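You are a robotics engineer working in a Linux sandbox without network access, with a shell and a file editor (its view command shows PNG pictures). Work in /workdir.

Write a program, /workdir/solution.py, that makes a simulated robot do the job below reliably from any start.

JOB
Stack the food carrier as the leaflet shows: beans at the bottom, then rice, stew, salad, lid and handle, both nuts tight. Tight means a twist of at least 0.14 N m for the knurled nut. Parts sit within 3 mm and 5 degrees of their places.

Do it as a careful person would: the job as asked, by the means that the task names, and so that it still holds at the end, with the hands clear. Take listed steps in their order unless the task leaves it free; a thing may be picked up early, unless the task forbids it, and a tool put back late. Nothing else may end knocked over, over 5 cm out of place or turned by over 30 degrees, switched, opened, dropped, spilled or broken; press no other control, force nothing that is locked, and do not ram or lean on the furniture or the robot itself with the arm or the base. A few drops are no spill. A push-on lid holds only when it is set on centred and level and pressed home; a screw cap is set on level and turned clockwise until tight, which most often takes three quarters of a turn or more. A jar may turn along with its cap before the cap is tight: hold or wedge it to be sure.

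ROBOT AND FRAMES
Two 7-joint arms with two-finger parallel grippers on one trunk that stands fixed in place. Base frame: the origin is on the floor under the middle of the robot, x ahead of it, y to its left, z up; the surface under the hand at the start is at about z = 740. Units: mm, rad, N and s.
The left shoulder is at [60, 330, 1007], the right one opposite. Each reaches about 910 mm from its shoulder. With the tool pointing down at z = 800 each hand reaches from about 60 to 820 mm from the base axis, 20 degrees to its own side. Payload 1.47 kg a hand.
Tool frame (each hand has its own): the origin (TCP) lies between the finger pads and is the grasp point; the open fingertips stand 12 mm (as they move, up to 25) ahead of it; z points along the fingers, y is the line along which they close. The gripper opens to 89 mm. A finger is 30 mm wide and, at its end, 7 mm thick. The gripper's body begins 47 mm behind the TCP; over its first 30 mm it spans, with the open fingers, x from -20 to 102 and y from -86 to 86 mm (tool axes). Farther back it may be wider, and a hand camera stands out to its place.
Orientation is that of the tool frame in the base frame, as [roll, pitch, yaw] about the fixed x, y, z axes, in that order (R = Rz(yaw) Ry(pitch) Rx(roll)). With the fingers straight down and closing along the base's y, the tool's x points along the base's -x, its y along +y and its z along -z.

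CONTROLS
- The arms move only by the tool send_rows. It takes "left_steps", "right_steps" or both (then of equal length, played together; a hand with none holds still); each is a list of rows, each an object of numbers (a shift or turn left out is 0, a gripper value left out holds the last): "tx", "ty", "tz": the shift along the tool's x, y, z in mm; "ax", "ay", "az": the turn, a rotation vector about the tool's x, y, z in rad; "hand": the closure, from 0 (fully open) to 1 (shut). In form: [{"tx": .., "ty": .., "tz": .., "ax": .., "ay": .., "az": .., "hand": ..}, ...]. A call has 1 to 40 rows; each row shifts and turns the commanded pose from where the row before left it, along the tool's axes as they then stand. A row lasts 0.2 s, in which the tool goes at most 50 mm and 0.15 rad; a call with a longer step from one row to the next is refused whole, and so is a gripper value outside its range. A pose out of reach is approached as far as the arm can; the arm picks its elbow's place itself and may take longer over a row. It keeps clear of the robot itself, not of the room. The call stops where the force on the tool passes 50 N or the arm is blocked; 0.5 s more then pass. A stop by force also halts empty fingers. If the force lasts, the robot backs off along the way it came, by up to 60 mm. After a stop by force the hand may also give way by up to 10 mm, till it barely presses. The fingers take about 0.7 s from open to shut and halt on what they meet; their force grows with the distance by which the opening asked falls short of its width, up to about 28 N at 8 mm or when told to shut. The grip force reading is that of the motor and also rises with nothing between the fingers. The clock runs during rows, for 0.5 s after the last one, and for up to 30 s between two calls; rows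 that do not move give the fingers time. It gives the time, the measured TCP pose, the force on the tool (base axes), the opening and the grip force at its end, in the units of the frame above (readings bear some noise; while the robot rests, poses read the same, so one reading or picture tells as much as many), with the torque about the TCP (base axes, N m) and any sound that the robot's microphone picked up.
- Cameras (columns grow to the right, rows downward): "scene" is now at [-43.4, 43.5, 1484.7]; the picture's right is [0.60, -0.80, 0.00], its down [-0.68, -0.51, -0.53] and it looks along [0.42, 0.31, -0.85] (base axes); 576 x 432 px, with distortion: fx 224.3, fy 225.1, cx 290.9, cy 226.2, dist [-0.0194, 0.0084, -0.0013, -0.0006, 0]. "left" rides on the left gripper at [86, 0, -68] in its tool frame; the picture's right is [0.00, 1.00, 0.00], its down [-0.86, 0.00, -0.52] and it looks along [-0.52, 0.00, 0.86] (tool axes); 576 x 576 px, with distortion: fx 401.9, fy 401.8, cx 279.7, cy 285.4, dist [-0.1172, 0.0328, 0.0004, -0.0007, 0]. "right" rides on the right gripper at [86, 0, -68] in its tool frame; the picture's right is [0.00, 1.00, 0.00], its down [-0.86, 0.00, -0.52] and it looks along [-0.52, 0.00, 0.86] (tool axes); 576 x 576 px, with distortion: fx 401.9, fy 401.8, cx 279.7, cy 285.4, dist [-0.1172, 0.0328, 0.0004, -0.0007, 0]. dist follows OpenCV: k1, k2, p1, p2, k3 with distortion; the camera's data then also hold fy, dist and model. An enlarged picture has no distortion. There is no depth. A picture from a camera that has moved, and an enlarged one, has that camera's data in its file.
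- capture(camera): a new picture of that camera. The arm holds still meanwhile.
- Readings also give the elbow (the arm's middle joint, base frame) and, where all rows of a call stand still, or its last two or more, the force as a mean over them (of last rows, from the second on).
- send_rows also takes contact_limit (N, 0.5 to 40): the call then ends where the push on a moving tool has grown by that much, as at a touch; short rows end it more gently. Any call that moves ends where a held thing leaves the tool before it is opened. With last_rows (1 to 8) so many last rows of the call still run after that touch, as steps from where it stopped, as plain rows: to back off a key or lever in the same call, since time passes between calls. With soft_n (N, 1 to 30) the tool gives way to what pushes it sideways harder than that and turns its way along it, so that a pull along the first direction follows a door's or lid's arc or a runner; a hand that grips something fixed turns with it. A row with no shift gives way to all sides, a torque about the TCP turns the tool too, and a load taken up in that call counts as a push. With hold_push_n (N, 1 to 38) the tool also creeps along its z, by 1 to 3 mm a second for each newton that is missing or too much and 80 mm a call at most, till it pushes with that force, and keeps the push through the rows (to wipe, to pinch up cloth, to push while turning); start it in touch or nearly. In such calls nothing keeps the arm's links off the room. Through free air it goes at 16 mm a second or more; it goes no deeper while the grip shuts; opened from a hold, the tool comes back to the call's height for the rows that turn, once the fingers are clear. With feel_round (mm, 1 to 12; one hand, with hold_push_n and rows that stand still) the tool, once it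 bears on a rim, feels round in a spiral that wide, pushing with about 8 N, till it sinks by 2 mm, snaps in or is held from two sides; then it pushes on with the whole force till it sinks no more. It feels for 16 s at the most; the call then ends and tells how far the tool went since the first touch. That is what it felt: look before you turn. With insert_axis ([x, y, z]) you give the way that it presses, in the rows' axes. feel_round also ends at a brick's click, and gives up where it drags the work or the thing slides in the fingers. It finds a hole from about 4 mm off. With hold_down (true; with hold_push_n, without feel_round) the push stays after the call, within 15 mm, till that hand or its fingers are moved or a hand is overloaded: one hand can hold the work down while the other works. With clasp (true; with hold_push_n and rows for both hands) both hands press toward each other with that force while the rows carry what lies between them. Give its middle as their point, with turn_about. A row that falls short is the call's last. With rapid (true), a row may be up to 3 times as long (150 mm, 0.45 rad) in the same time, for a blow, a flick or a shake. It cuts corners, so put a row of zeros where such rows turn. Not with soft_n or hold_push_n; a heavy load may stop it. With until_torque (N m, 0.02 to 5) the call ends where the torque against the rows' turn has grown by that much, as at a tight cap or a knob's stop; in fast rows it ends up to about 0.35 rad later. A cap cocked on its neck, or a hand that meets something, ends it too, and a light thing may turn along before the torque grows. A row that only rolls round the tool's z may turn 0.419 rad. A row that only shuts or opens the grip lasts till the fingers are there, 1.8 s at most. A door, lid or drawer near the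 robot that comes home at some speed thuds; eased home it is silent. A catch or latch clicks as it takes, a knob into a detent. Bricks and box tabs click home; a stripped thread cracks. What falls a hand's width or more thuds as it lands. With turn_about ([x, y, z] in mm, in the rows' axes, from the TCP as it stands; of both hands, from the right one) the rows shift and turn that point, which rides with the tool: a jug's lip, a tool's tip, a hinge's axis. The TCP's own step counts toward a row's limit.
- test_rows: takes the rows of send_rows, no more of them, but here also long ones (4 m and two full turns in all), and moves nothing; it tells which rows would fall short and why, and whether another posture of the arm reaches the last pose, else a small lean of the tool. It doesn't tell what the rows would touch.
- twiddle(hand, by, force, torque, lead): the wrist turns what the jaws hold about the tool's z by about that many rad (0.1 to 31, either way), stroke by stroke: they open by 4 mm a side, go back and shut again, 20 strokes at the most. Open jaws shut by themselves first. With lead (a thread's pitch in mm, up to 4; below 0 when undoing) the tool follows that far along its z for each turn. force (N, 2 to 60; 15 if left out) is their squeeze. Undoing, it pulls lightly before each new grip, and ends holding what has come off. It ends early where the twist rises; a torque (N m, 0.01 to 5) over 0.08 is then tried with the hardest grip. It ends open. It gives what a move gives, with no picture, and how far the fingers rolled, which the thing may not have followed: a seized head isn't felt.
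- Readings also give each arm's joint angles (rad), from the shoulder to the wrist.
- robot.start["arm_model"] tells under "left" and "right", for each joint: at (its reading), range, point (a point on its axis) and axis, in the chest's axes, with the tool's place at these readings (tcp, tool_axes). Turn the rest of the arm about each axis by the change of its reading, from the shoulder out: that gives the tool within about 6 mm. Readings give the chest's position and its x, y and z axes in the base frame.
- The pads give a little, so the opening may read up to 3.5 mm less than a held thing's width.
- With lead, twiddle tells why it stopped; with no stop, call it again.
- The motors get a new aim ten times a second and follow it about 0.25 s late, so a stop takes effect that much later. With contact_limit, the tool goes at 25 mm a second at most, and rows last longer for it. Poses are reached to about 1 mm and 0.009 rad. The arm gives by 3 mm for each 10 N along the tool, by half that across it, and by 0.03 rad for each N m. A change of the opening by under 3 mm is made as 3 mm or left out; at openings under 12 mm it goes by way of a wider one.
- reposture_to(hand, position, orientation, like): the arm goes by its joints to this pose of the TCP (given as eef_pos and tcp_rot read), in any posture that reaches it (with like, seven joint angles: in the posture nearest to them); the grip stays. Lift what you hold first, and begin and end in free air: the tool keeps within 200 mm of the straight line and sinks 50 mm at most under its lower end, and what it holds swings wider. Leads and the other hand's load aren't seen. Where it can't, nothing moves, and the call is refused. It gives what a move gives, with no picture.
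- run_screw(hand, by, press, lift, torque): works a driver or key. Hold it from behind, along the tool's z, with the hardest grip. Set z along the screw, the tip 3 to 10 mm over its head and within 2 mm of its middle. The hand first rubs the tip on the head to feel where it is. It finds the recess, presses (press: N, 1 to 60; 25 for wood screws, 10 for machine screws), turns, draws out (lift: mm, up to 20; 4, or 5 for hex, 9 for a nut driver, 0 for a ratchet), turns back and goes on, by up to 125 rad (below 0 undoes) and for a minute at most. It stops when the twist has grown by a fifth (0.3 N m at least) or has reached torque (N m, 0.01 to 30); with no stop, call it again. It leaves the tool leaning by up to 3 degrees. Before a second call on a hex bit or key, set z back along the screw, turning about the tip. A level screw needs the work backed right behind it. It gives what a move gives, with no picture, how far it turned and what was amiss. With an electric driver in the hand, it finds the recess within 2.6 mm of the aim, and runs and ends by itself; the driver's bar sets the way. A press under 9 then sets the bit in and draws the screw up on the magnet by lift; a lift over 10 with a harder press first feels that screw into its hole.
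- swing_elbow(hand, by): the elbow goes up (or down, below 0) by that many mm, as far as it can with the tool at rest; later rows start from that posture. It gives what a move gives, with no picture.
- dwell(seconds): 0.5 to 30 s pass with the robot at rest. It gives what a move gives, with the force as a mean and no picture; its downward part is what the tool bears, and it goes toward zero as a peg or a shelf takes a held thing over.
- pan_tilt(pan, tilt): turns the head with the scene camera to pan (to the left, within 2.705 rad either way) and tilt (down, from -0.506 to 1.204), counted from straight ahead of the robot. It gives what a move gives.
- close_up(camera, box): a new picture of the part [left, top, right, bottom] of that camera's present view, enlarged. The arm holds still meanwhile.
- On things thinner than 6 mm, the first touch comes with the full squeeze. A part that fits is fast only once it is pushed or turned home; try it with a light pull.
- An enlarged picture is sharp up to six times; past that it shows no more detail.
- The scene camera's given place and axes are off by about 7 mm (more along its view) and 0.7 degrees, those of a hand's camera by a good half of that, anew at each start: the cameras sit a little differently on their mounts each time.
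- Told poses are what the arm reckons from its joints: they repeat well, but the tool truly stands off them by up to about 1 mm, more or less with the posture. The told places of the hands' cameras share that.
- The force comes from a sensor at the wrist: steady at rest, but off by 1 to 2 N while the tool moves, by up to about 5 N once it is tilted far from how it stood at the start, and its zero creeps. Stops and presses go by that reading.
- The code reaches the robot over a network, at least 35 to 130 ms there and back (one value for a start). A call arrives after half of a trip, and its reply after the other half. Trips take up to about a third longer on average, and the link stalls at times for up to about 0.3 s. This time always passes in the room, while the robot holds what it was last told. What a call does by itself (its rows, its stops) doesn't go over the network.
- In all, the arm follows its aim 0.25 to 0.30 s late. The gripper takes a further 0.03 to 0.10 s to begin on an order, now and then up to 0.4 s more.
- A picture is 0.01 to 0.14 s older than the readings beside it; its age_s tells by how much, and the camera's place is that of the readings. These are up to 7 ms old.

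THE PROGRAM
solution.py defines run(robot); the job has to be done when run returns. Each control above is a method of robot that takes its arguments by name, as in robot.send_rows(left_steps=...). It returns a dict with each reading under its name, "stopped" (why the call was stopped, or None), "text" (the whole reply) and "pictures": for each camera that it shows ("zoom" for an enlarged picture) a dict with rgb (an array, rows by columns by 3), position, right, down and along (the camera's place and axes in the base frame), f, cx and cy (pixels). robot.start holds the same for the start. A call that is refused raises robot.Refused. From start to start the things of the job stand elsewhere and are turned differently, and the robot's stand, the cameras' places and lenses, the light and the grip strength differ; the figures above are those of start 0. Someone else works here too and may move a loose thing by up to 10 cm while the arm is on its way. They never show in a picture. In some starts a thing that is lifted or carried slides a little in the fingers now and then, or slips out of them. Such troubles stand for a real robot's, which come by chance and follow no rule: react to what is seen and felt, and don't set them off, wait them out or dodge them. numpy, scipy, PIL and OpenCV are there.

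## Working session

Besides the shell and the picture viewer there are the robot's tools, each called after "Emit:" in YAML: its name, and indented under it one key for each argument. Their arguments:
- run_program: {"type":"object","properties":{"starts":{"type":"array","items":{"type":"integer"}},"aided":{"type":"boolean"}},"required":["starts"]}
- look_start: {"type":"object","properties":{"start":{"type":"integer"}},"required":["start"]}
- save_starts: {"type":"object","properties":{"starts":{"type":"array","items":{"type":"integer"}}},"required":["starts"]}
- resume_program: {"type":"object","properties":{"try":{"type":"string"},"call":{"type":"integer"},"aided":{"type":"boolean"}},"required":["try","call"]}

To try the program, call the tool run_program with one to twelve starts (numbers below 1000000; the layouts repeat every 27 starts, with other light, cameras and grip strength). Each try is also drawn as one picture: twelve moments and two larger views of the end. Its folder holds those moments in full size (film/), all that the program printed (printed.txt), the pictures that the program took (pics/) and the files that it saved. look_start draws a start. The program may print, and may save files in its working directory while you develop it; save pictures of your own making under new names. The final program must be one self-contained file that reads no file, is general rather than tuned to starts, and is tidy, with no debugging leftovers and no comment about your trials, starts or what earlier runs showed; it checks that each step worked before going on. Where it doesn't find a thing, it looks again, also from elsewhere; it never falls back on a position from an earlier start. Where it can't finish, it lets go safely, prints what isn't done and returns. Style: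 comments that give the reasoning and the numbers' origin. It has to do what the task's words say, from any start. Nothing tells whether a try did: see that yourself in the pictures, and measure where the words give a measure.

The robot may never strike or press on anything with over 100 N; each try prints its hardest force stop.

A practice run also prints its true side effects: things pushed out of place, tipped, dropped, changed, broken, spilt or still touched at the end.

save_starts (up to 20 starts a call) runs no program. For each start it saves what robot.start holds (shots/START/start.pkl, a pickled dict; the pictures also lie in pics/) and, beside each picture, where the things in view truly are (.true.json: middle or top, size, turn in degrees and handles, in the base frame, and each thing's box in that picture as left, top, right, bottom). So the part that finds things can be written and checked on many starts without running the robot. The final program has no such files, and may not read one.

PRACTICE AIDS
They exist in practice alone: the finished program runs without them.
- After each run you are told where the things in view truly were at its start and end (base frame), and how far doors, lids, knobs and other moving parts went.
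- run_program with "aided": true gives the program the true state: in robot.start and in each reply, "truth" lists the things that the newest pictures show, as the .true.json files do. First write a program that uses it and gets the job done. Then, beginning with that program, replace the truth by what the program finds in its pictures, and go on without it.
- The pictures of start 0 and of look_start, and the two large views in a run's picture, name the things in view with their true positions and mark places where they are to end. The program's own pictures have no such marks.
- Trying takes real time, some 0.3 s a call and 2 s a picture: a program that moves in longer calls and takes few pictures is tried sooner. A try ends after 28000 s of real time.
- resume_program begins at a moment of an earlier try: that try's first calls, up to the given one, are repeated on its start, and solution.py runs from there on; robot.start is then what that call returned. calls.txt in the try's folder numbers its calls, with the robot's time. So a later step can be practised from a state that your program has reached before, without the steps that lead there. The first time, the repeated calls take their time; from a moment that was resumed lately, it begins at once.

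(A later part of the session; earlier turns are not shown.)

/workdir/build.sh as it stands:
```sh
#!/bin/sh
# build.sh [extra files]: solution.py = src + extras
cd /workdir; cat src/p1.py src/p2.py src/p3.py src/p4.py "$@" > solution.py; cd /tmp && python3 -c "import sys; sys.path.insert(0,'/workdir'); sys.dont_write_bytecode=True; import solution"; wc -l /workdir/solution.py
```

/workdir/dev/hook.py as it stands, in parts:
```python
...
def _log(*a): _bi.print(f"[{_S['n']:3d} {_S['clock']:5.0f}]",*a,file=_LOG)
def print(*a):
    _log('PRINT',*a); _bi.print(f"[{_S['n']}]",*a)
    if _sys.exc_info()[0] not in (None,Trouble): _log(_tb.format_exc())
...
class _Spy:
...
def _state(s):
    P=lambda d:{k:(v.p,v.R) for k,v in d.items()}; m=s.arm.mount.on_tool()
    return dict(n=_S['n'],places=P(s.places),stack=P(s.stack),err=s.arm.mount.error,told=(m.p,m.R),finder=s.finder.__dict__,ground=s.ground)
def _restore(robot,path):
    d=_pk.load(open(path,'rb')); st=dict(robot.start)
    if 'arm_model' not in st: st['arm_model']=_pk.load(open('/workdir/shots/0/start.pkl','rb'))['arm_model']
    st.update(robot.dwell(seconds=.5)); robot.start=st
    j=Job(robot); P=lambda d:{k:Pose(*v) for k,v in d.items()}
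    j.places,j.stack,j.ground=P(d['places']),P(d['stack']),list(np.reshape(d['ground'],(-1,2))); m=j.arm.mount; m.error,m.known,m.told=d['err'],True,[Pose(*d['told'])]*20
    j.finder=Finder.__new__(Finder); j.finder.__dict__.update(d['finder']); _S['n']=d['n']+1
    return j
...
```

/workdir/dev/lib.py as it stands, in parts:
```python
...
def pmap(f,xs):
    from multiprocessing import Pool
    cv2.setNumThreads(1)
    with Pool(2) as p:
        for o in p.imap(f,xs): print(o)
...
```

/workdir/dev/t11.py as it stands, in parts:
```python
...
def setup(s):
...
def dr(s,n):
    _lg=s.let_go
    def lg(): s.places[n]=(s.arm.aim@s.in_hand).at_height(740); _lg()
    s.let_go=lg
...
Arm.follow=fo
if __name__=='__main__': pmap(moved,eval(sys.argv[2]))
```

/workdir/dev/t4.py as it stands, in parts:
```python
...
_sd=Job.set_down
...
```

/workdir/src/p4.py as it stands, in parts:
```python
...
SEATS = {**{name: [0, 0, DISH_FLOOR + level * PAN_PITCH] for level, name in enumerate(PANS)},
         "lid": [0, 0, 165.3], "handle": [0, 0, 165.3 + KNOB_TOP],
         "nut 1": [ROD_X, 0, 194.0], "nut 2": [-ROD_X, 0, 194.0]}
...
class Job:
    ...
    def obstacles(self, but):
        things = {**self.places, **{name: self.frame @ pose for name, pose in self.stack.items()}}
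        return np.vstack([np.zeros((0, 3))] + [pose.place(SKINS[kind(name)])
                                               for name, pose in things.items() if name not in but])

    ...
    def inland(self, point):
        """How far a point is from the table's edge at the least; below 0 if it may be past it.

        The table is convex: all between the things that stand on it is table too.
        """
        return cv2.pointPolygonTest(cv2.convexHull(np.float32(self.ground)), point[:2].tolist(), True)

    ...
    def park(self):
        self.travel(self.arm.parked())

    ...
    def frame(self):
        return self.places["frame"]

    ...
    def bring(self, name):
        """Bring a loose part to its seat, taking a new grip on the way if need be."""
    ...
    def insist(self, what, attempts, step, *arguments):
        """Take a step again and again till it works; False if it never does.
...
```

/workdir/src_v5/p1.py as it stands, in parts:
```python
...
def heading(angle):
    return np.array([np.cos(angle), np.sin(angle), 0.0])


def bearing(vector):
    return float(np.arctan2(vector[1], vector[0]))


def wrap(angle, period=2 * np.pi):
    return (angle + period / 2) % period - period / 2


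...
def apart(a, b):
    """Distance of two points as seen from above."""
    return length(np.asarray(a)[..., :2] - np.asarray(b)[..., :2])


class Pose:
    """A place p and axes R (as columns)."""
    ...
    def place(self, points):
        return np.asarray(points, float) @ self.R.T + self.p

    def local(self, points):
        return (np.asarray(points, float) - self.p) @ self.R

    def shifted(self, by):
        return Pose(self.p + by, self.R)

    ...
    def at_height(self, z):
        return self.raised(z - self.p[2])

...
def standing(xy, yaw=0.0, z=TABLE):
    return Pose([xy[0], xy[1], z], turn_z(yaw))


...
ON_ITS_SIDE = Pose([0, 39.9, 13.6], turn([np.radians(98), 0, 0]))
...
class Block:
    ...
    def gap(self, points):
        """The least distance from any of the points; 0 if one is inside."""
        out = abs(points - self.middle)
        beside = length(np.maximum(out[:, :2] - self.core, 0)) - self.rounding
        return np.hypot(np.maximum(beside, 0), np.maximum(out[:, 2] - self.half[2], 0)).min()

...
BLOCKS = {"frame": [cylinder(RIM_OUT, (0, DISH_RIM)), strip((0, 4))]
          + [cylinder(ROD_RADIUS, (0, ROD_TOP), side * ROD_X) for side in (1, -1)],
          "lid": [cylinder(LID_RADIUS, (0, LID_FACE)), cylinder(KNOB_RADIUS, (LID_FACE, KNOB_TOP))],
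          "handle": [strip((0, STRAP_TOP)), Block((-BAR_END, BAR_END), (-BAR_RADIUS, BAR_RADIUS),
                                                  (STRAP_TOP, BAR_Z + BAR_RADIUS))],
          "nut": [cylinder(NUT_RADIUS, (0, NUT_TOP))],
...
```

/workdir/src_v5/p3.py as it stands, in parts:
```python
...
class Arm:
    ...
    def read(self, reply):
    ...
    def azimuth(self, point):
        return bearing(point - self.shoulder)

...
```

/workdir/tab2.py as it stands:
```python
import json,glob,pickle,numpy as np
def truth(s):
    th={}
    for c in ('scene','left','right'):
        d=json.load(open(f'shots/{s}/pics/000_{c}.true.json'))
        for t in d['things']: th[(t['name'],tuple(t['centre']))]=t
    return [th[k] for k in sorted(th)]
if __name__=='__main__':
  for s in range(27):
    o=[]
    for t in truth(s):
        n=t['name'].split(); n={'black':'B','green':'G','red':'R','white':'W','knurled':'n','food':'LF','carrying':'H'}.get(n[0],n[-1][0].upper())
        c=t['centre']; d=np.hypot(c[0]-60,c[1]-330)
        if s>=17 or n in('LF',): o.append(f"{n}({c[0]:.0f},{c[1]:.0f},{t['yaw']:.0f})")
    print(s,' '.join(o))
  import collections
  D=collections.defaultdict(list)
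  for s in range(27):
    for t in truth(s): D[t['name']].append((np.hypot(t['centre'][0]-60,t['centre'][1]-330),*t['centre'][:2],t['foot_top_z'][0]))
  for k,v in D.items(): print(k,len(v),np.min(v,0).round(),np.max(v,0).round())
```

```bash
cd /workdir && cat > dev/t13.py <<'EOF'
# handle fallen anywhere near the carrier: planning of the whole bring()
src=open('/workdir/dev/t11.py').read().replace("if __name__=='__main__': pmap(moved","if 0: pmap(moved").replace("(s.arm.aim@s.in_hand).at_height(740)","(s.arm.aim@s.in_hand).at_height(H[0])")
exec(src); H=[740]
_pk=Job.pick
def pk(s,n,g): H[0]=s.places[n].p[2]; LOG['seq']=LOG.get('seq','')+('d' if sys._getframe(1).f_code.co_name=='drag' else '')+{72:'E',5:'S',15:'B'}[int(s.width)]; _pk(s,n,g)
Job.pick=pk
def sd2(s):
    n=s.held; _sd(s); s.places[n]=s.spot if s.spot.tilt>1 else standing(s.spot.p,s.spot.yaw)
Job.set_down=sd2
def fallen(s):
    global LOG,J
    dice=np.random.default_rng(s); o=[]
    for k in range(int(sys.argv[1])):
        LOG=dict(slack=99,t=0,roll=0,name='handle'); j=setup(s); J=j
        for n in list(SEATS)[:5]: j.places.pop(n,0); j.stack[n]=Pose(SEATS[n],np.eye(3))
        j.places['frame']=j.frame.shifted(-25*(s in(12,13,25))*heading(j.arm.azimuth(j.frame.p)))
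        while True:
            P=standing(j.frame.p+dice.uniform(70,150 if k%2 else 230)*heading(dice.uniform(0,6.3)),dice.uniform(0,6.3))@standing([0,-20],0,0)@ON_ITS_SIDE
            g=min(b.gap(P.local(j.obstacles(['handle']))) for b in BLOCKS['handle'])
            if g>.5 and j.inland(P.p)>-20 and (j.places['leaflet'].p-P.p)[0]>0: break
        j.places['handle']=P; j.ground.append(P.p[:2]); a=j.arm
        try: j.bring('handle'); o.append(LOG['seq'])
        except Trouble as t: o.append(f"{LOG.get('seq','')}!{str(t)[-8:].replace(' ','_')}(g{g:.0f} r{apart(P.p,a.shoulder):.0f} f{apart(P.place([0,0,20]),j.frame.p):.0f}@{wrap(bearing(P.p-j.frame.p)-a.azimuth(P.p)):.1f} l{(j.places['leaflet'].p-P.p)[0]:.0f} y{wrap(bearing(P.R[:,2])-a.azimuth(P.p)):.1f})")
    return f'{s}: '+' '.join(o)
pmap(fallen,eval(sys.argv[2]))
EOF
time python3 dev/t13.py 10 "range(1,17)"
```

```text
1: EB EB EB EB SEB SEB SEB dESEB SEB SEB
2: SEB SEB SEB SEB SEB EB SEB dEEB EB SEB
3: SEB SEB EB SEB SEB SEB EB !of_reach(g7 r650 f125@-1.1 l80 y1.2) EB EB
4: EB SEB EB SEB SEB dESEB EB EB EB SEB
5: EB EB SEB SEB SEB SEB EB SEB SEB EB
6: EB EB !of_reach(g2 r595 f89@0.7 l61 y1.2) SEB EB SEB SEB SEB SEB SEB
7: SEB SEB SEB SEB SEB SEB EB SEB EB SEB
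8: SEB EB SEB !of_reach(g9 r662 f96@0.4 l68 y0.6) EB SEB EB !of_reach(g4 r652 f106@0.8 l82 y1.0) SEB SEB
9: EB EB SEB EB SEB dESEB EB SEB SEB SEB
10: EB SEB SEB EB dESEB SEB SEB SEB EB !of_reach(g8 r699 f114@1.0 l73 y0.2)
11: EB SEB SEB SEB SEB SEB SEB EB !of_reach(g6 r716 f109@-0.8 l12 y-3.1) EB
12: EB SEB SEB EB SEB SEB SEB SEB EB SEB
13: !of_reach(g2 r713 f112@0.4 l26 y-2.1) SEB SEB SEB SEB SEB SEB SEB EB SEB
14: EB SEB SEB EB SEB EB EB SEB SEB SEB
15: SEB EB EB SEB SEB SEB EB EB EB SEB
16: SEB EB EB SEB SEB SEB SEB SEB EB EB
real	2m34.887s
user	4m57.500s
sys	0m0.215s
```

```bash
cd /workdir && cat > dev/e13.py <<'EOF'

# ---- experiment: stop after the survey (keeps the state file)
def _stop(j,name): _pk.dump(_state(j),open('state_beans.pkl','wb')); raise SystemExit
_r13=run
def run(robot):
    Job.assemble=_stop
    try: _r13(robot)
    except SystemExit: pass
EOF
./build.sh dev/hook.py dev/e13.py; grep -l _restore dev/*.py; tail -20 $(grep -l _restore dev/e*.py | tail -1)
```

```text
2073 /workdir/solution.py
dev/e10.py
dev/e8.py
dev/hook.py
        P=standing(spot,d+np.pi/2)@Pose([0,0,0],turn([.9,0,0])@turn_z(flip)); P=P.raised(TABLE+4-P.place(SKINS['handle'])[:,2].min())
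        T=P@j.in_hand.inverse()
        if a.can_take(T) and a.can_take(T.raised(40)) and j.clearance([T])>15: break
    else: raise SystemError('no place')
    _log('lay at',r,flip,T.p)
    j.travel(T.raised(40)); a.go(T,8.); j.last_seen=spot; j.let_go()
def run(robot):
    r=_Spy(robot); j=_restore(r,STATE)
    try:
        for roll in ROLLS:
            _log('LAY',roll); _lay(j,roll)
            for _ in range(5):
                try:
                    if j.held: j.set_down()
                    j.search('handle')
                    if not has_fallen(j.places['handle']): break
                    j.carry(j.pick('handle')); j.set_down()
                except Trouble as t: print(t)
            print('roll',roll,'tilt',j.places['handle'].tilt)
    except Exception: _log(_tb.format_exc()); raise
```

Emit:
run_program:
  starts: [202]
  aided: true

```text
start 202: the program ran to its end; ended at 37 s after 14 calls; force stops 0; side effects: none; picture: runs/033_start202/film.png
truly, at the start (base frame, mm): carrier frame middle [683.0, 377.0, 843.0], turned -2.0 degrees; black bean pan middle [545.0, 134.0, 763.0], turned 80.0 degrees; white rice pan middle [723.0, 588.0, 763.0], turned -86.0 degrees; red stew pan middle [545.0, 601.0, 763.0], turned 87.0 degrees; green salad pan middle [714.0, 192.0, 763.0], turned 85.0 degrees; carrier lid middle [684.0, 854.0, 751.0], turned -43.0 degrees; carrying handle middle [517.0, 373.0, 764.0], turned -79.0 degrees; knurled nut middle [656.0, 68.0, 748.0], turned -174.0 degrees; knurled nut middle [681.0, -39.0, 748.0], turned -3.0 degrees
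truly, at the end (base frame, mm): carrier frame middle [683.0, 377.0, 843.0], turned -2.0 degrees; black bean pan middle [545.0, 134.0, 763.0], turned 80.0 degrees; white rice pan middle [723.0, 588.0, 763.0], turned -86.0 degrees; red stew pan middle [545.0, 601.0, 763.0], turned 87.0 degrees; green salad pan middle [714.0, 192.0, 763.0], turned 85.0 degrees; carrier lid middle [684.0, 854.0, 751.0], turned -43.0 degrees; carrying handle middle [517.0, 373.0, 764.0], turned -79.0 degrees; knurled nut middle [656.0, 68.0, 748.0], turned -174.0 degrees; knurled nut middle [681.0, -39.0, 748.0], turned -3.0 degrees; food carrier leaflet middle [903.0, 402.0, 873.0], turned -91.0 degrees
```

```bash
cd /workdir && cat > dev/e14.py <<'EOF'

# ---- experiment: go on from the fallen handle of 032_start202
def run(robot):
    r=_Spy(robot); j=_restore(r,'/workdir/runs/033_start202/state_beans.pkl')
    for n in list(SEATS)[:5]: j.places.pop(n,0); j.stack[n]=Pose(SEATS[n],np.eye(3))
    j.places['frame']=standing([661,377],j.frame.yaw); del j.places['handle']; j.last_seen=np.array([690,215,740.])
    try: print(j.insist('handle',10,j.assemble,'handle')); j.park()
    except Exception: _log(_tb.format_exc()); raise
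EOF
./build.sh dev/hook.py dev/e14.py
```

```text
2073 /workdir/solution.py
```

Emit:
resume_program:
  try: "032_start202"
  call: 212
  aided: true

```text
start 202: the program ran to its end; ended at 454 s after 87 calls; force stops 0; side effects: none; picture: runs/034_start202/film.png
truly, at the start (base frame, mm): carrier frame middle [683.0, 377.0, 843.0], turned -2.0 degrees; black bean pan middle [545.0, 134.0, 763.0], turned 80.0 degrees; white rice pan middle [723.0, 588.0, 763.0], turned -86.0 degrees; red stew pan middle [545.0, 601.0, 763.0], turned 87.0 degrees; green salad pan middle [714.0, 192.0, 763.0], turned 85.0 degrees; carrier lid middle [684.0, 854.0, 751.0], turned -43.0 degrees; carrying handle middle [517.0, 373.0, 764.0], turned -79.0 degrees; knurled nut middle [656.0, 68.0, 748.0], turned -174.0 degrees; knurled nut middle [681.0, -39.0, 748.0], turned -3.0 degrees
truly, at the end (base frame, mm): carrier frame middle [661.0, 377.0, 843.0], turned -2.0 degrees; black bean pan middle [659.0, 377.0, 768.0], turned 178.0 degrees; white rice pan middle [660.0, 378.0, 808.0], turned 178.0 degrees; red stew pan middle [660.0, 379.0, 848.0], turned -2.0 degrees; green salad pan middle [661.0, 377.0, 888.0], turned 178.0 degrees; carrier lid middle [660.0, 377.0, 916.0], turned -79.0 degrees; carrying handle middle [662.0, 377.0, 952.0], turned -2.0 degrees; knurled nut middle [656.0, 68.0, 748.0], turned -174.0 degrees; knurled nut middle [681.0, -39.0, 748.0], turned -3.0 degrees
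[64] handle: it has slid in the fingers
[100] True
```

```bash
cd /workdir && grep -vE "find_tip|see_load" runs/034_start202/log.txt | sed 's/truth.*lid([^)]*)/truth/' | cut -c1-150 | grep -E ">>|PRINT|truth|TOUCH|sight_part" | head -90
```

```text
[ 15   322] >> assemble handle
[ 15   322] >> inspect handle
[ 15   322] >> measure_rods
[ 17   323]    truth handle(680,266,734,y-21,t98) nut(656,68,740,y-174,t0) nut(681,-39,740,y-3,t0)
[ 19   323] >> search handle
[ 21   326]    truth handle(680,266,734,y-21,t98) nut(656,68,740,y-174,t0) nut(681,-39,740,y-3,t0)
[ 21   326] >> drag handle
[ 21   326] >> pick handle
[ 23   333]    truth handle(680,266,734,y-21,t98) nut(656,68,740,y-174,t0) nut(681,-39,740,y-3,t0)
[ 25   335]    truth handle(680,266,734,y-21,t98) nut(656,68,740,y-174,t0) nut(681,-39,740,y-3,t0)
[ 25   335]    fit sight_part handle q0.80 s0.71 at [671.8 240.8 752.7] yaw159.3 tilt82.0 d [ 0.9 -2.1 -0.9] [ 0.  -0.  -0.2] ov4
[ 31   348] >> let_go
[ 33   351] >> search handle
[ 35   355]    truth handle(660,167,734,y-21,t98) nut(656,68,740,y-174,t0) nut(681,-39,740,y-3,t0)
[ 35   355] >> pick handle
[ 37   362]    truth handle(660,167,734,y-21,t98) nut(656,68,740,y-174,t0) nut(681,-39,740,y-3,t0)
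[ 39   364]    truth handle(660,167,734,y-21,t98) nut(656,68,740,y-174,t0) nut(681,-39,740,y-3,t0)
[ 39   364]    fit sight_part handle q0.66 s0.86 at [650.8 143.2 753.6] yaw159.3 tilt82.0 d [ 0.4 -2.  -0. ] [ 0. -0. -0.] ov6
[ 43   370] >> carry
[ 45   372]    truth handle(660,166,750,y-21,t98) nut(656,68,740,y-174,t0) nut(681,-39,740,y-3,t0)
[ 47   376]    truth handle(648,187,757,y-104,t18) nut(656,68,740,y-174,t0) nut(681,-39,740,y-3,t0)
[ 47   376] >> set_down
[ 48   378] >> let_go
[ 50   381] >> search handle
[ 52   384]    truth handle(641,189,740,y-104,t0) nut(656,68,740,y-174,t0) nut(681,-39,740,y-3,t0)
[ 52   384] >> pick handle
[ 54   390]    truth handle(641,189,740,y-104,t0) nut(656,68,740,y-174,t0) nut(681,-39,740,y-3,t0)
[ 56   392]    truth handle(641,189,740,y-104,t0) nut(656,68,740,y-174,t0) nut(681,-39,740,y-3,t0)
[ 56   392]    fit sight_part handle q0.88 s1.00 at [640.8 188.2 740.6] yaw76.3 tilt0.0 d [ 0.2 -0.1  0.6] [0. 0. 0.] ov9
[ 60   397] >> carry
[ 62   399]    truth handle(640,189,755,y-104,t0) nut(656,68,740,y-174,t0) nut(681,-39,740,y-3,t0)
[ 64   402]    truth handle(675,217,740,y-2,t0) nut(656,68,740,y-174,t0) nut(681,-39,740,y-3,t0)
[ 64   402] PRINT handle: it has slid in the fingers
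[ 64   402] >> set_down
[ 65   404] >> let_go
[ 67   406] >> assemble handle
[ 67   406] >> inspect handle
[ 67   406] >> measure_rods
[ 69   411]    truth handle(675,217,740,y-1,t0) nut(656,68,740,y-174,t0) nut(681,-39,740,y-3,t0)
[ 71   411] >> search handle
[ 73   414]    truth handle(675,217,740,y-1,t0) nut(656,68,740,y-174,t0) nut(681,-39,740,y-3,t0)
[ 73   414] >> pick handle
[ 75   420]    truth handle(675,217,740,y-1,t0) nut(656,68,740,y-174,t0) nut(681,-39,740,y-3,t0)
[ 77   422]    truth handle(675,217,740,y-1,t0) nut(656,68,740,y-174,t0) nut(681,-39,740,y-3,t0)
[ 77   422]    fit sight_part handle q0.91 s1.00 at [674.  215.4 739.6] yaw-1.5 tilt0.0 d [-1.1 -1.2 -0.4] [ 0.  0. -0.] ov23
[ 81   427] >> carry
[ 83   428]    truth handle(676,216,756,y-1,t0) nut(656,68,740,y-174,t0) nut(681,-39,740,y-3,t0)
[ 85   430]    truth handle(676,218,755,y-2,t0) nut(656,68,740,y-174,t0) nut(681,-39,740,y-3,t0)
[ 87   433]    truth handle(676,217,960,y-2,t0) nut(656,68,740,y-174,t0) nut(681,-39,740,y-3,t0)
[ 87   433] >> sight_rod
[ 89   437]    truth handle(673,408,960,y-2,t0) nut(656,68,740,y-174,t0) nut(681,-39,740,y-3,t0)
[ 90   437] >> line_up 210.0
[ 92   438]    truth handle(660,377,949,y-2,t0) nut(656,68,740,y-174,t0) nut(681,-39,740,y-3,t0)
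[ 92   438] >> lower 188.3
[ 94   444]    truth handle(661,377,927,y-2,t0) nut(656,68,740,y-174,t0) nut(681,-39,740,y-3,t0)
[ 94   444] >> let_go
[ 96   448] >> inspect handle
[ 96   448] >> measure_rods
[ 98   451]    truth handle(662,377,928,y-2,t0) nut(656,68,740,y-174,t0) nut(681,-39,740,y-3,t0)
[100   451] PRINT True
[100   451] >> park
```

```bash
cd /workdir; cat dev/slips.py; python3 dev/slips.py 24 | cut -c1-150 | tail -90
```

```text
import glob,re,sys
n=0
for f in sorted(glob.glob('/workdir/runs/0*_start*/log.txt')):
    r=f.split('/')[3]
    if int(r[:3])<int(sys.argv[1]) or '>> survey' not in open(f).read(): continue
    n+=1; part=stage=None; o=[]; last=None
    for l in open(f):
        m=re.search(r'>> (\w+) ?(.*)',l)
        if m:
            if m[1]=='assemble': part=m[2]
            elif m[1]!='measure_rods': stage=m[1]
        m=re.search(r'send_rows (\d+).*?\[([-\d.]+), ([-\d.]+), ([-\d.]+)\] J7',l)
        if m: last=float(m[4])
        if 'PRINT' in l and 'carrier is stacked' not in l:
            t=l.split('PRINT')[1]
            k='OUT' if 'left the tool' in t else 'slid' if 'slid' in t else 'mv' if 'where it was' in t else t.strip()[-28:].replace(' ','_')
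            o.append(f"{part[:3] if part else ''}:{k}@{stage[:5]}{last:.0f}")
    print(r.replace('_start',' '),*o)
print(n)
024 69
024 70 ste:mv@pick834 sal:OUT@carry811 sal:slid@carry1015 lid:e_arm_doesn't_get_to_its_aim@pick998
024 71 ric:mv@pick833
024 72
024 73 nut:mv@pick807
024 74
024 75 bea:mv@pick834 bea:slid@carry811
024 76 ric:mv@pick834 ste:OUT@carry811
024 77
028 100 lid:mv@pick815
028 78
028 79 ste:OUT@carry812 lid:OUT@carry795 lid:OUT@carry974 lid:OUT@carry872 nut:e_arm_doesn't_get_to_its_aim@pick1021
028 80 lid:mv@pick816 han:OUT@carry908
028 81 lid:OUT@carry791 han:OUT@carry912 han:slid@carry1009
028 82
028 85 ste:OUT@carry812
028 93 ric:mv@pick833 lid:OUT@carry797 lid:slid@carry796
028 94 bea:OUT@carry941
028 95 ric:OUT@carry1088 sal:mv@pick834 lid:OUT@carry794
029 58 bea:_it_doesn't_sit_in_its_place@inspe1009 ric:_it_doesn't_sit_in_its_place@inspe1010 ste:_it_doesn't_sit_in_its_place@inspe1010 sal:_it_doesn'
029 70 bea:_it_doesn't_sit_in_its_place@inspe1010 ric:_it_doesn't_sit_in_its_place@inspe1011 ste:_it_doesn't_sit_in_its_place@inspe1010 sal:mv@pick834
029 80 bea:mv@pick834 bea:OUT@carry812 bea:_it_doesn't_sit_in_its_place@inspe1010 bea:mv@sight1017 ric:_it_doesn't_sit_in_its_place@inspe1010 ste:_it_
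029 82 bea:_it_doesn't_sit_in_its_place@inspe1010 ric:_it_doesn't_sit_in_its_place@inspe1010 ste:_it_doesn't_sit_in_its_place@inspe1010 sal:_it_doesn'
029 94 bea:mv@pick834 bea:_it_doesn't_sit_in_its_place@inspe1010 ric:_it_doesn't_sit_in_its_place@inspe1010 ste:_it_doesn't_sit_in_its_place@inspe1009
029 95 bea:_it_doesn't_sit_in_its_place@inspe1011 bea:mv@sight1018 ric:_it_doesn't_sit_in_its_place@inspe1009 ric:mv@sight1018 ste:_it_doesn't_sit_in_
030 110
030 111 ric:OUT@carry909 ric:OUT@carry811 lid:OUT@carry795 han:OUT@carry813
030 113
030 114 bea:_it_doesn't_sit_in_its_place@inspe1010 bea:_it_doesn't_sit_in_its_place@inspe1010
030 115
030 116
030 117 sal:slid@carry810
030 118 nut:mv@pick807
030 119 sal:e_fingers_didn't_close_on_it@let_g828
030 120
030 121
030 122 bea:slid@carry1016 ste:OUT@carry812 lid:OUT@carry792 han:OUT@carry1007 han:le:_it_is_nowhere_to_be_seen@searc1120 han:le:_it_is_nowhere_to_be_
031 122 bea:slid@carry810 sal:OUT@carry811 lid:OUT@carry794
031 123 nut:e_fingers_didn't_close_on_it@let_g802
031 124 ste:slid@carry1015 han:slid@carry806 nut:mv@pick807
031 125 sal:fingers_have_lost_their_hold@carry811 sal:OUT@inspe817 sal:OUT@sight1084 lid:mv@pick816
031 126 lid:OUT@carry968
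031 127 bea:mv@pick833
031 128 lid:e_fingers_didn't_close_on_it@let_g810 han:_it_doesn't_sit_in_its_place@inspe1040
031 129 han:_in_the_fingers_as_it_should@carry1009 han:_in_the_fingers_as_it_should@carry1008
031 130 ric:OUT@carry883 ric:mv@pick834 han:slid@carry804
031 131 lid:OUT@carry795 lid:OUT@carry911
031 132
031 134
033 202
50
```

```bash
cd /workdir && awk '{n=substr($0,2,3)+0} n>=116&&n<=165' runs/031_start125/log.txt | grep -vE "find_tip" | sed 's/truth.*stew([^)]*)/truth/; s/ lid(.*//; s/J7.*\] F/F/' | cut -c1-170 | head -75
```

```text
[116   180] send_rows 2  [533.2, 260.3, 824.2] F [-0.3, -0.4, -0.1] M [0.05, -0.05, 0.01] w 26.7 
[117   182] send_rows 6 {'contact_limit': 4.0} [532.8, 260.4, 794.4] F [-0.3, -0.5, 0.1] M [0.06, -0.04, 0.01] w 26.7 
[118   182] send_rows 1  [532.8, 260.4, 794.7] F [-0.3, -0.4, 0.1] M [0.04, -0.04, 0.01] w 26.7 
[119   184] send_rows 1  [532.8, 260.4, 794.7] F [-0.1, -0.2, 0.1] M [0.04, -0.01, 0.04] w 4.8 
[119   184] >> carry
[120   185] send_rows 5  [533.4, 260.6, 811.0] F [-0.1, -0.1, -1.6] M [0.02, 0.07, 0.01] w 4.8 
[121   185]    truth salad(588,250,755,y97,t0)
[121   185]    fit see_load salad q0.82 s0.61 at [587.9 249.1 755.9] yaw96.6 tilt0.4 d [-0.3  0.8 -0.7] [-0.1  0.3  1. ] ov128
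[122   187] send_rows 4  [572.5, 309.8, 810.6] F [-0.2, -0.3, -0.1] M [0.03, -0.03, 0.0] w 0.0 
[123   187]    truth salad(625,296,740,y91,t0)
[123   187] PRINT salad: the fingers have lost their hold
[123   187] >> assemble salad
[123   187] >> inspect salad
[123   187] >> measure_rods
[124   188] send_rows 16  [571.9, 309.0, 816.7] F [-0.4, -0.6, 0.0] M [0.09, -0.06, 0.01] w 0.0 row 1: the held thing left the tool; the commanded pose is now the measure
[124   188] PRINT salad: stopped in row 1 (left hand): the held thing left the tool
[124   188] >> assemble salad
[124   188] >> inspect salad
[124   188] >> measure_rods
[125   192] send_rows 16  [497.4, 487.7, 1010.7] F [-0.2, -0.6, 0.1] M [0.08, -0.02, 0.0] w 0.0 
[126   192]    truth salad(625,296,740,y91,t0)
[126   192]    fit measure_rods  q0.86 s1.00 at [522.7 488.3 740. ] yaw92.7 tilt0.0 d [ 0.3 -0.4  0. ] [ 0.   0.  -0.1] ov129
[128   192]    frame True [522.61 488.37 740.  ] 92.7
[128   192]    fit inspect salad q0.25 s1.00 at [524.2 487.1 866.4] yaw91.9 tilt1.4 d [ 1.6 -1.3  1.4] [-0.9  1.  -0.8] ov138
[128   192] << inspect False
[128   192] >> search salad
[129   194] send_rows 7  [536.6, 299.9, 1119.9] F [0.0, 0.2, 0.6] M [-0.03, 0.05, -0.01] w 88.8 
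[130   194]    truth salad(625,296,740,y91,t0)
[130   194] >> pick salad
[131   197] send_rows 12  [570.7, 312.2, 990.0] F [0.1, -0.4, 0.0] M [0.04, 0.01, 0.01] w 26.4 
[132   197]    truth salad(625,296,740,y91,t0)
[133   199] send_rows 5  [571.1, 311.7, 833.6] F [-0.1, -0.6, 0.3] M [0.08, -0.02, 0.0] w 26.4 
[134   199]    truth salad(625,296,740,y91,t0)
[134   199]    fit sight_part salad q0.91 s0.84 at [625.3 295.9 740.5] yaw91.3 tilt0.0 d [ 0.6 -0.1  0.5] [ 0.  0. -0.] ov139
[135   200] send_rows 2  [571.3, 311.4, 824.6] F [-0.1, -0.3, 0.1] M [0.05, -0.01, -0.01] w 26.4 
[136   202] send_rows 6 {'contact_limit': 4.0} [571.7, 311.4, 793.8] F [-0.2, -0.3, 0.0] M [0.03, -0.03, 0.01] w 26.4 
[137   203] send_rows 1  [571.8, 311.5, 794.2] F [-0.1, -0.3, -0.1] M [0.03, -0.02, 0.01] w 26.4 
[138   204] send_rows 1  [571.8, 311.4, 794.2] F [-0.2, -0.5, 0.0] M [0.02, -0.03, -0.02] w 4.8 
[138   204] >> carry
[139   206] send_rows 5  [571.3, 311.4, 810.1] F [-0.3, -0.3, -1.7] M [0.06, 0.05, 0.0] w 4.8 
[140   206]    truth salad(625,297,755,y92,t0)
[140   206]    fit see_load salad q0.81 s0.61 at [624.9 296.5 755.3] yaw92.2 tilt0.4 d [-0.1  1.  -0.3] [-0.   0.2  0.8] ov140
[141   207] send_rows 2  [571.4, 308.7, 810.5] F [-0.1, -0.3, -1.7] M [0.05, 0.06, -0.01] w 4.8 
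[142   207]    truth salad(625,294,756,y93,t0)
[142   207]    fit see_load salad q0.82 s0.61 at [625.1 294.  756.3] yaw92.7 tilt0.1 d [-0.2  0.2  0. ] [ 0.1  0.1 -0. ] ov141
[143   210] send_rows 10  [571.5, 308.1, 1014.5] F [-0.4, -0.3, -1.7] M [0.05, 0.03, 0.01] w 4.8 
[144   210]    truth salad(625,294,960,y93,t0)
[144   210]    fit see_load salad q0.81 s0.61 at [625.2 293.5 960.2] yaw92.7 tilt0.2 d [-0.1 -0.1 -0.1] [-0.   0.2 -0. ] ov142
[144   210] >> sight_rod
[145   212] send_rows 18  [558.4, 348.3, 1084.2] F [-0.1, -0.2, -0.3] M [0.01, -0.03, 0.0] w 0.0 row 6: the held thing left the tool; the commanded pose is now the measur
[145   212] PRINT salad: stopped in row 6 (left hand): the held thing left the tool
[145   212] >> assemble salad
[145   212] >> inspect salad
[145   212] >> measure_rods
[146   215] send_rows 10  [497.7, 487.5, 1010.2] F [-0.1, -0.5, 0.3] M [0.07, -0.03, 0.0] w 0.0 
[147   215]    truth salad(632,295,740,y100,t0)
[147   215]    fit measure_rods  q0.89 s1.00 at [522.4 488.3 740. ] yaw92.7 tilt0.0 d [-0.2 -0.1  0. ] [0. 0. 0.] ov143
[149   215]    frame True [522.26 488.32 740.  ] 92.7
[149   215]    fit inspect salad q0.20 s1.00 at [523.6 488.  864.7] yaw92.5 tilt1.2 d [ 1.3 -0.3 -0.3] [-0.2  1.2 -0.2] ov152
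[149   215] << inspect False
[149   215] >> search salad
[150   217] send_rows 6  [522.1, 332.3, 1120.1] F [0.1, 0.2, 0.4] M [-0.04, 0.05, -0.02] w 88.8 
[151   217]    truth salad(632,295,740,y100,t0)
[151   217] >> pick salad
[152   220] send_rows 12  [576.6, 302.3, 989.3] F [-0.2, -0.3, -0.1] M [0.05, -0.04, -0.01] w 27.6 
[153   220]    truth salad(632,295,740,y100,t0)
[154   222] send_rows 5  [576.3, 303.3, 833.7] F [-0.1, -0.4, 0.1] M [0.06, -0.01, 0.01] w 27.6 
[155   222]    truth salad(632,295,740,y100,t0)
[155   222]    fit sight_part salad q0.90 s0.83 at [632.6 294.4 740.6] yaw99.8 tilt0.0 d [ 0.7 -0.4  0.6] [ 0.  0. -0.] ov153
[156   223] send_rows 2  [576.8, 303.1, 824.4] F [-0.2, -0.3, -0.1] M [0.03, -0.03, -0.01] w 27.6 
[157   225] send_rows 6 {'contact_limit': 4.0} [577.2, 302.5, 794.7] F [-0.1, -0.4, 0.0] M [0.04, 0.0, 0.0] w 27.6 
[158   226] send_rows 1  [577.2, 302.6, 795.0] F [-0.1, -0.3, -0.1] M [0.04, -0.01, 0.0] w 27.6 
[159   227] send_rows 1  [577.1, 302.6, 795.0] F [-0.4, -0.4, 0.0] M [0.06, -0.02, 0.01] w 4.8 
[159   227] >> carry
[160   229] send_rows 5  [576.4, 302.8, 810.7] F [-0.2, -0.4, -1.6] M [0.06, 0.06, -0.01] w 4.8 
```

```bash
cd /workdir && grep -B14 -A3 "doesn't sit" runs/030_start114/log.txt | grep -vE "find_tip" | sed 's/ rice(.*//; s/J7.*\] F/F/' | cut -c1-170 | head -40
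```

```text
[ 44    86] send_rows 16  [563.3, 468.4, 1009.9] F [0.0, 0.0, -0.2] M [0.01, -0.01, -0.01] w 26.7 
[ 45    86]    truth frame(580,487,740,y-41,t0) beans(580,488,745,y139,t0)
[ 45    86]    fit measure_rods  q0.95 s1.00 at [580.  488.8 740. ] yaw138.9 tilt0.0 d [0.8 2.5 0. ] [0.  0.  0.6] ov19
[ 47    86]    frame True [580.03 486.39 740.  ] 139.1
[ 47    86]    fit inspect beans q0.96 s1.00 at [580. 489. 745.] yaw138.8 tilt0.3 d [ 0.   2.6 -0. ] [ 0.3  0.  -0.3] ov28
[ 47    86] << inspect False
[ 47    86] PRINT beans: it doesn't sit in its place
[ 47    86] >> assemble beans
[ 47    86] >> inspect beans
[ 47    86] << inspect False
--
[ 72   136] send_rows 16  [563.1, 470.9, 1010.5] F [-0.2, -0.1, -0.2] M [0.02, -0.04, -0.01] w 26.7 
[ 73   136]    truth frame(580,489,740,y-41,t0) beans(579,490,745,y-41,t0)
[ 73   136]    fit measure_rods  q0.92 s1.00 at [579.9 490.9 740. ] yaw139.3 tilt0.0 d [0.7 2.5 0. ] [0.  0.  0.1] ov36
[ 75   136]    frame True [580.01 488.73 740.  ] 138.6
[ 75   136]    fit inspect beans q0.93 s1.00 at [579.9 491.1 744.8] yaw-40.8 tilt0.5 d [-0.1  2.4 -0.2] [ 0.5 -0.1  0.6] ov45
[ 75   136] << inspect False
[ 75   136] PRINT beans: it doesn't sit in its place
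[ 75   136] >> assemble beans
[ 75   136] >> inspect beans
[ 75   136] << inspect False
```

```bash
cd /workdir && python3 dev/t4.py | cut -c1-200 | grep -c FAIL; ./build.sh dev/hook.py
```

```text
0
2065 /workdir/solution.py
```

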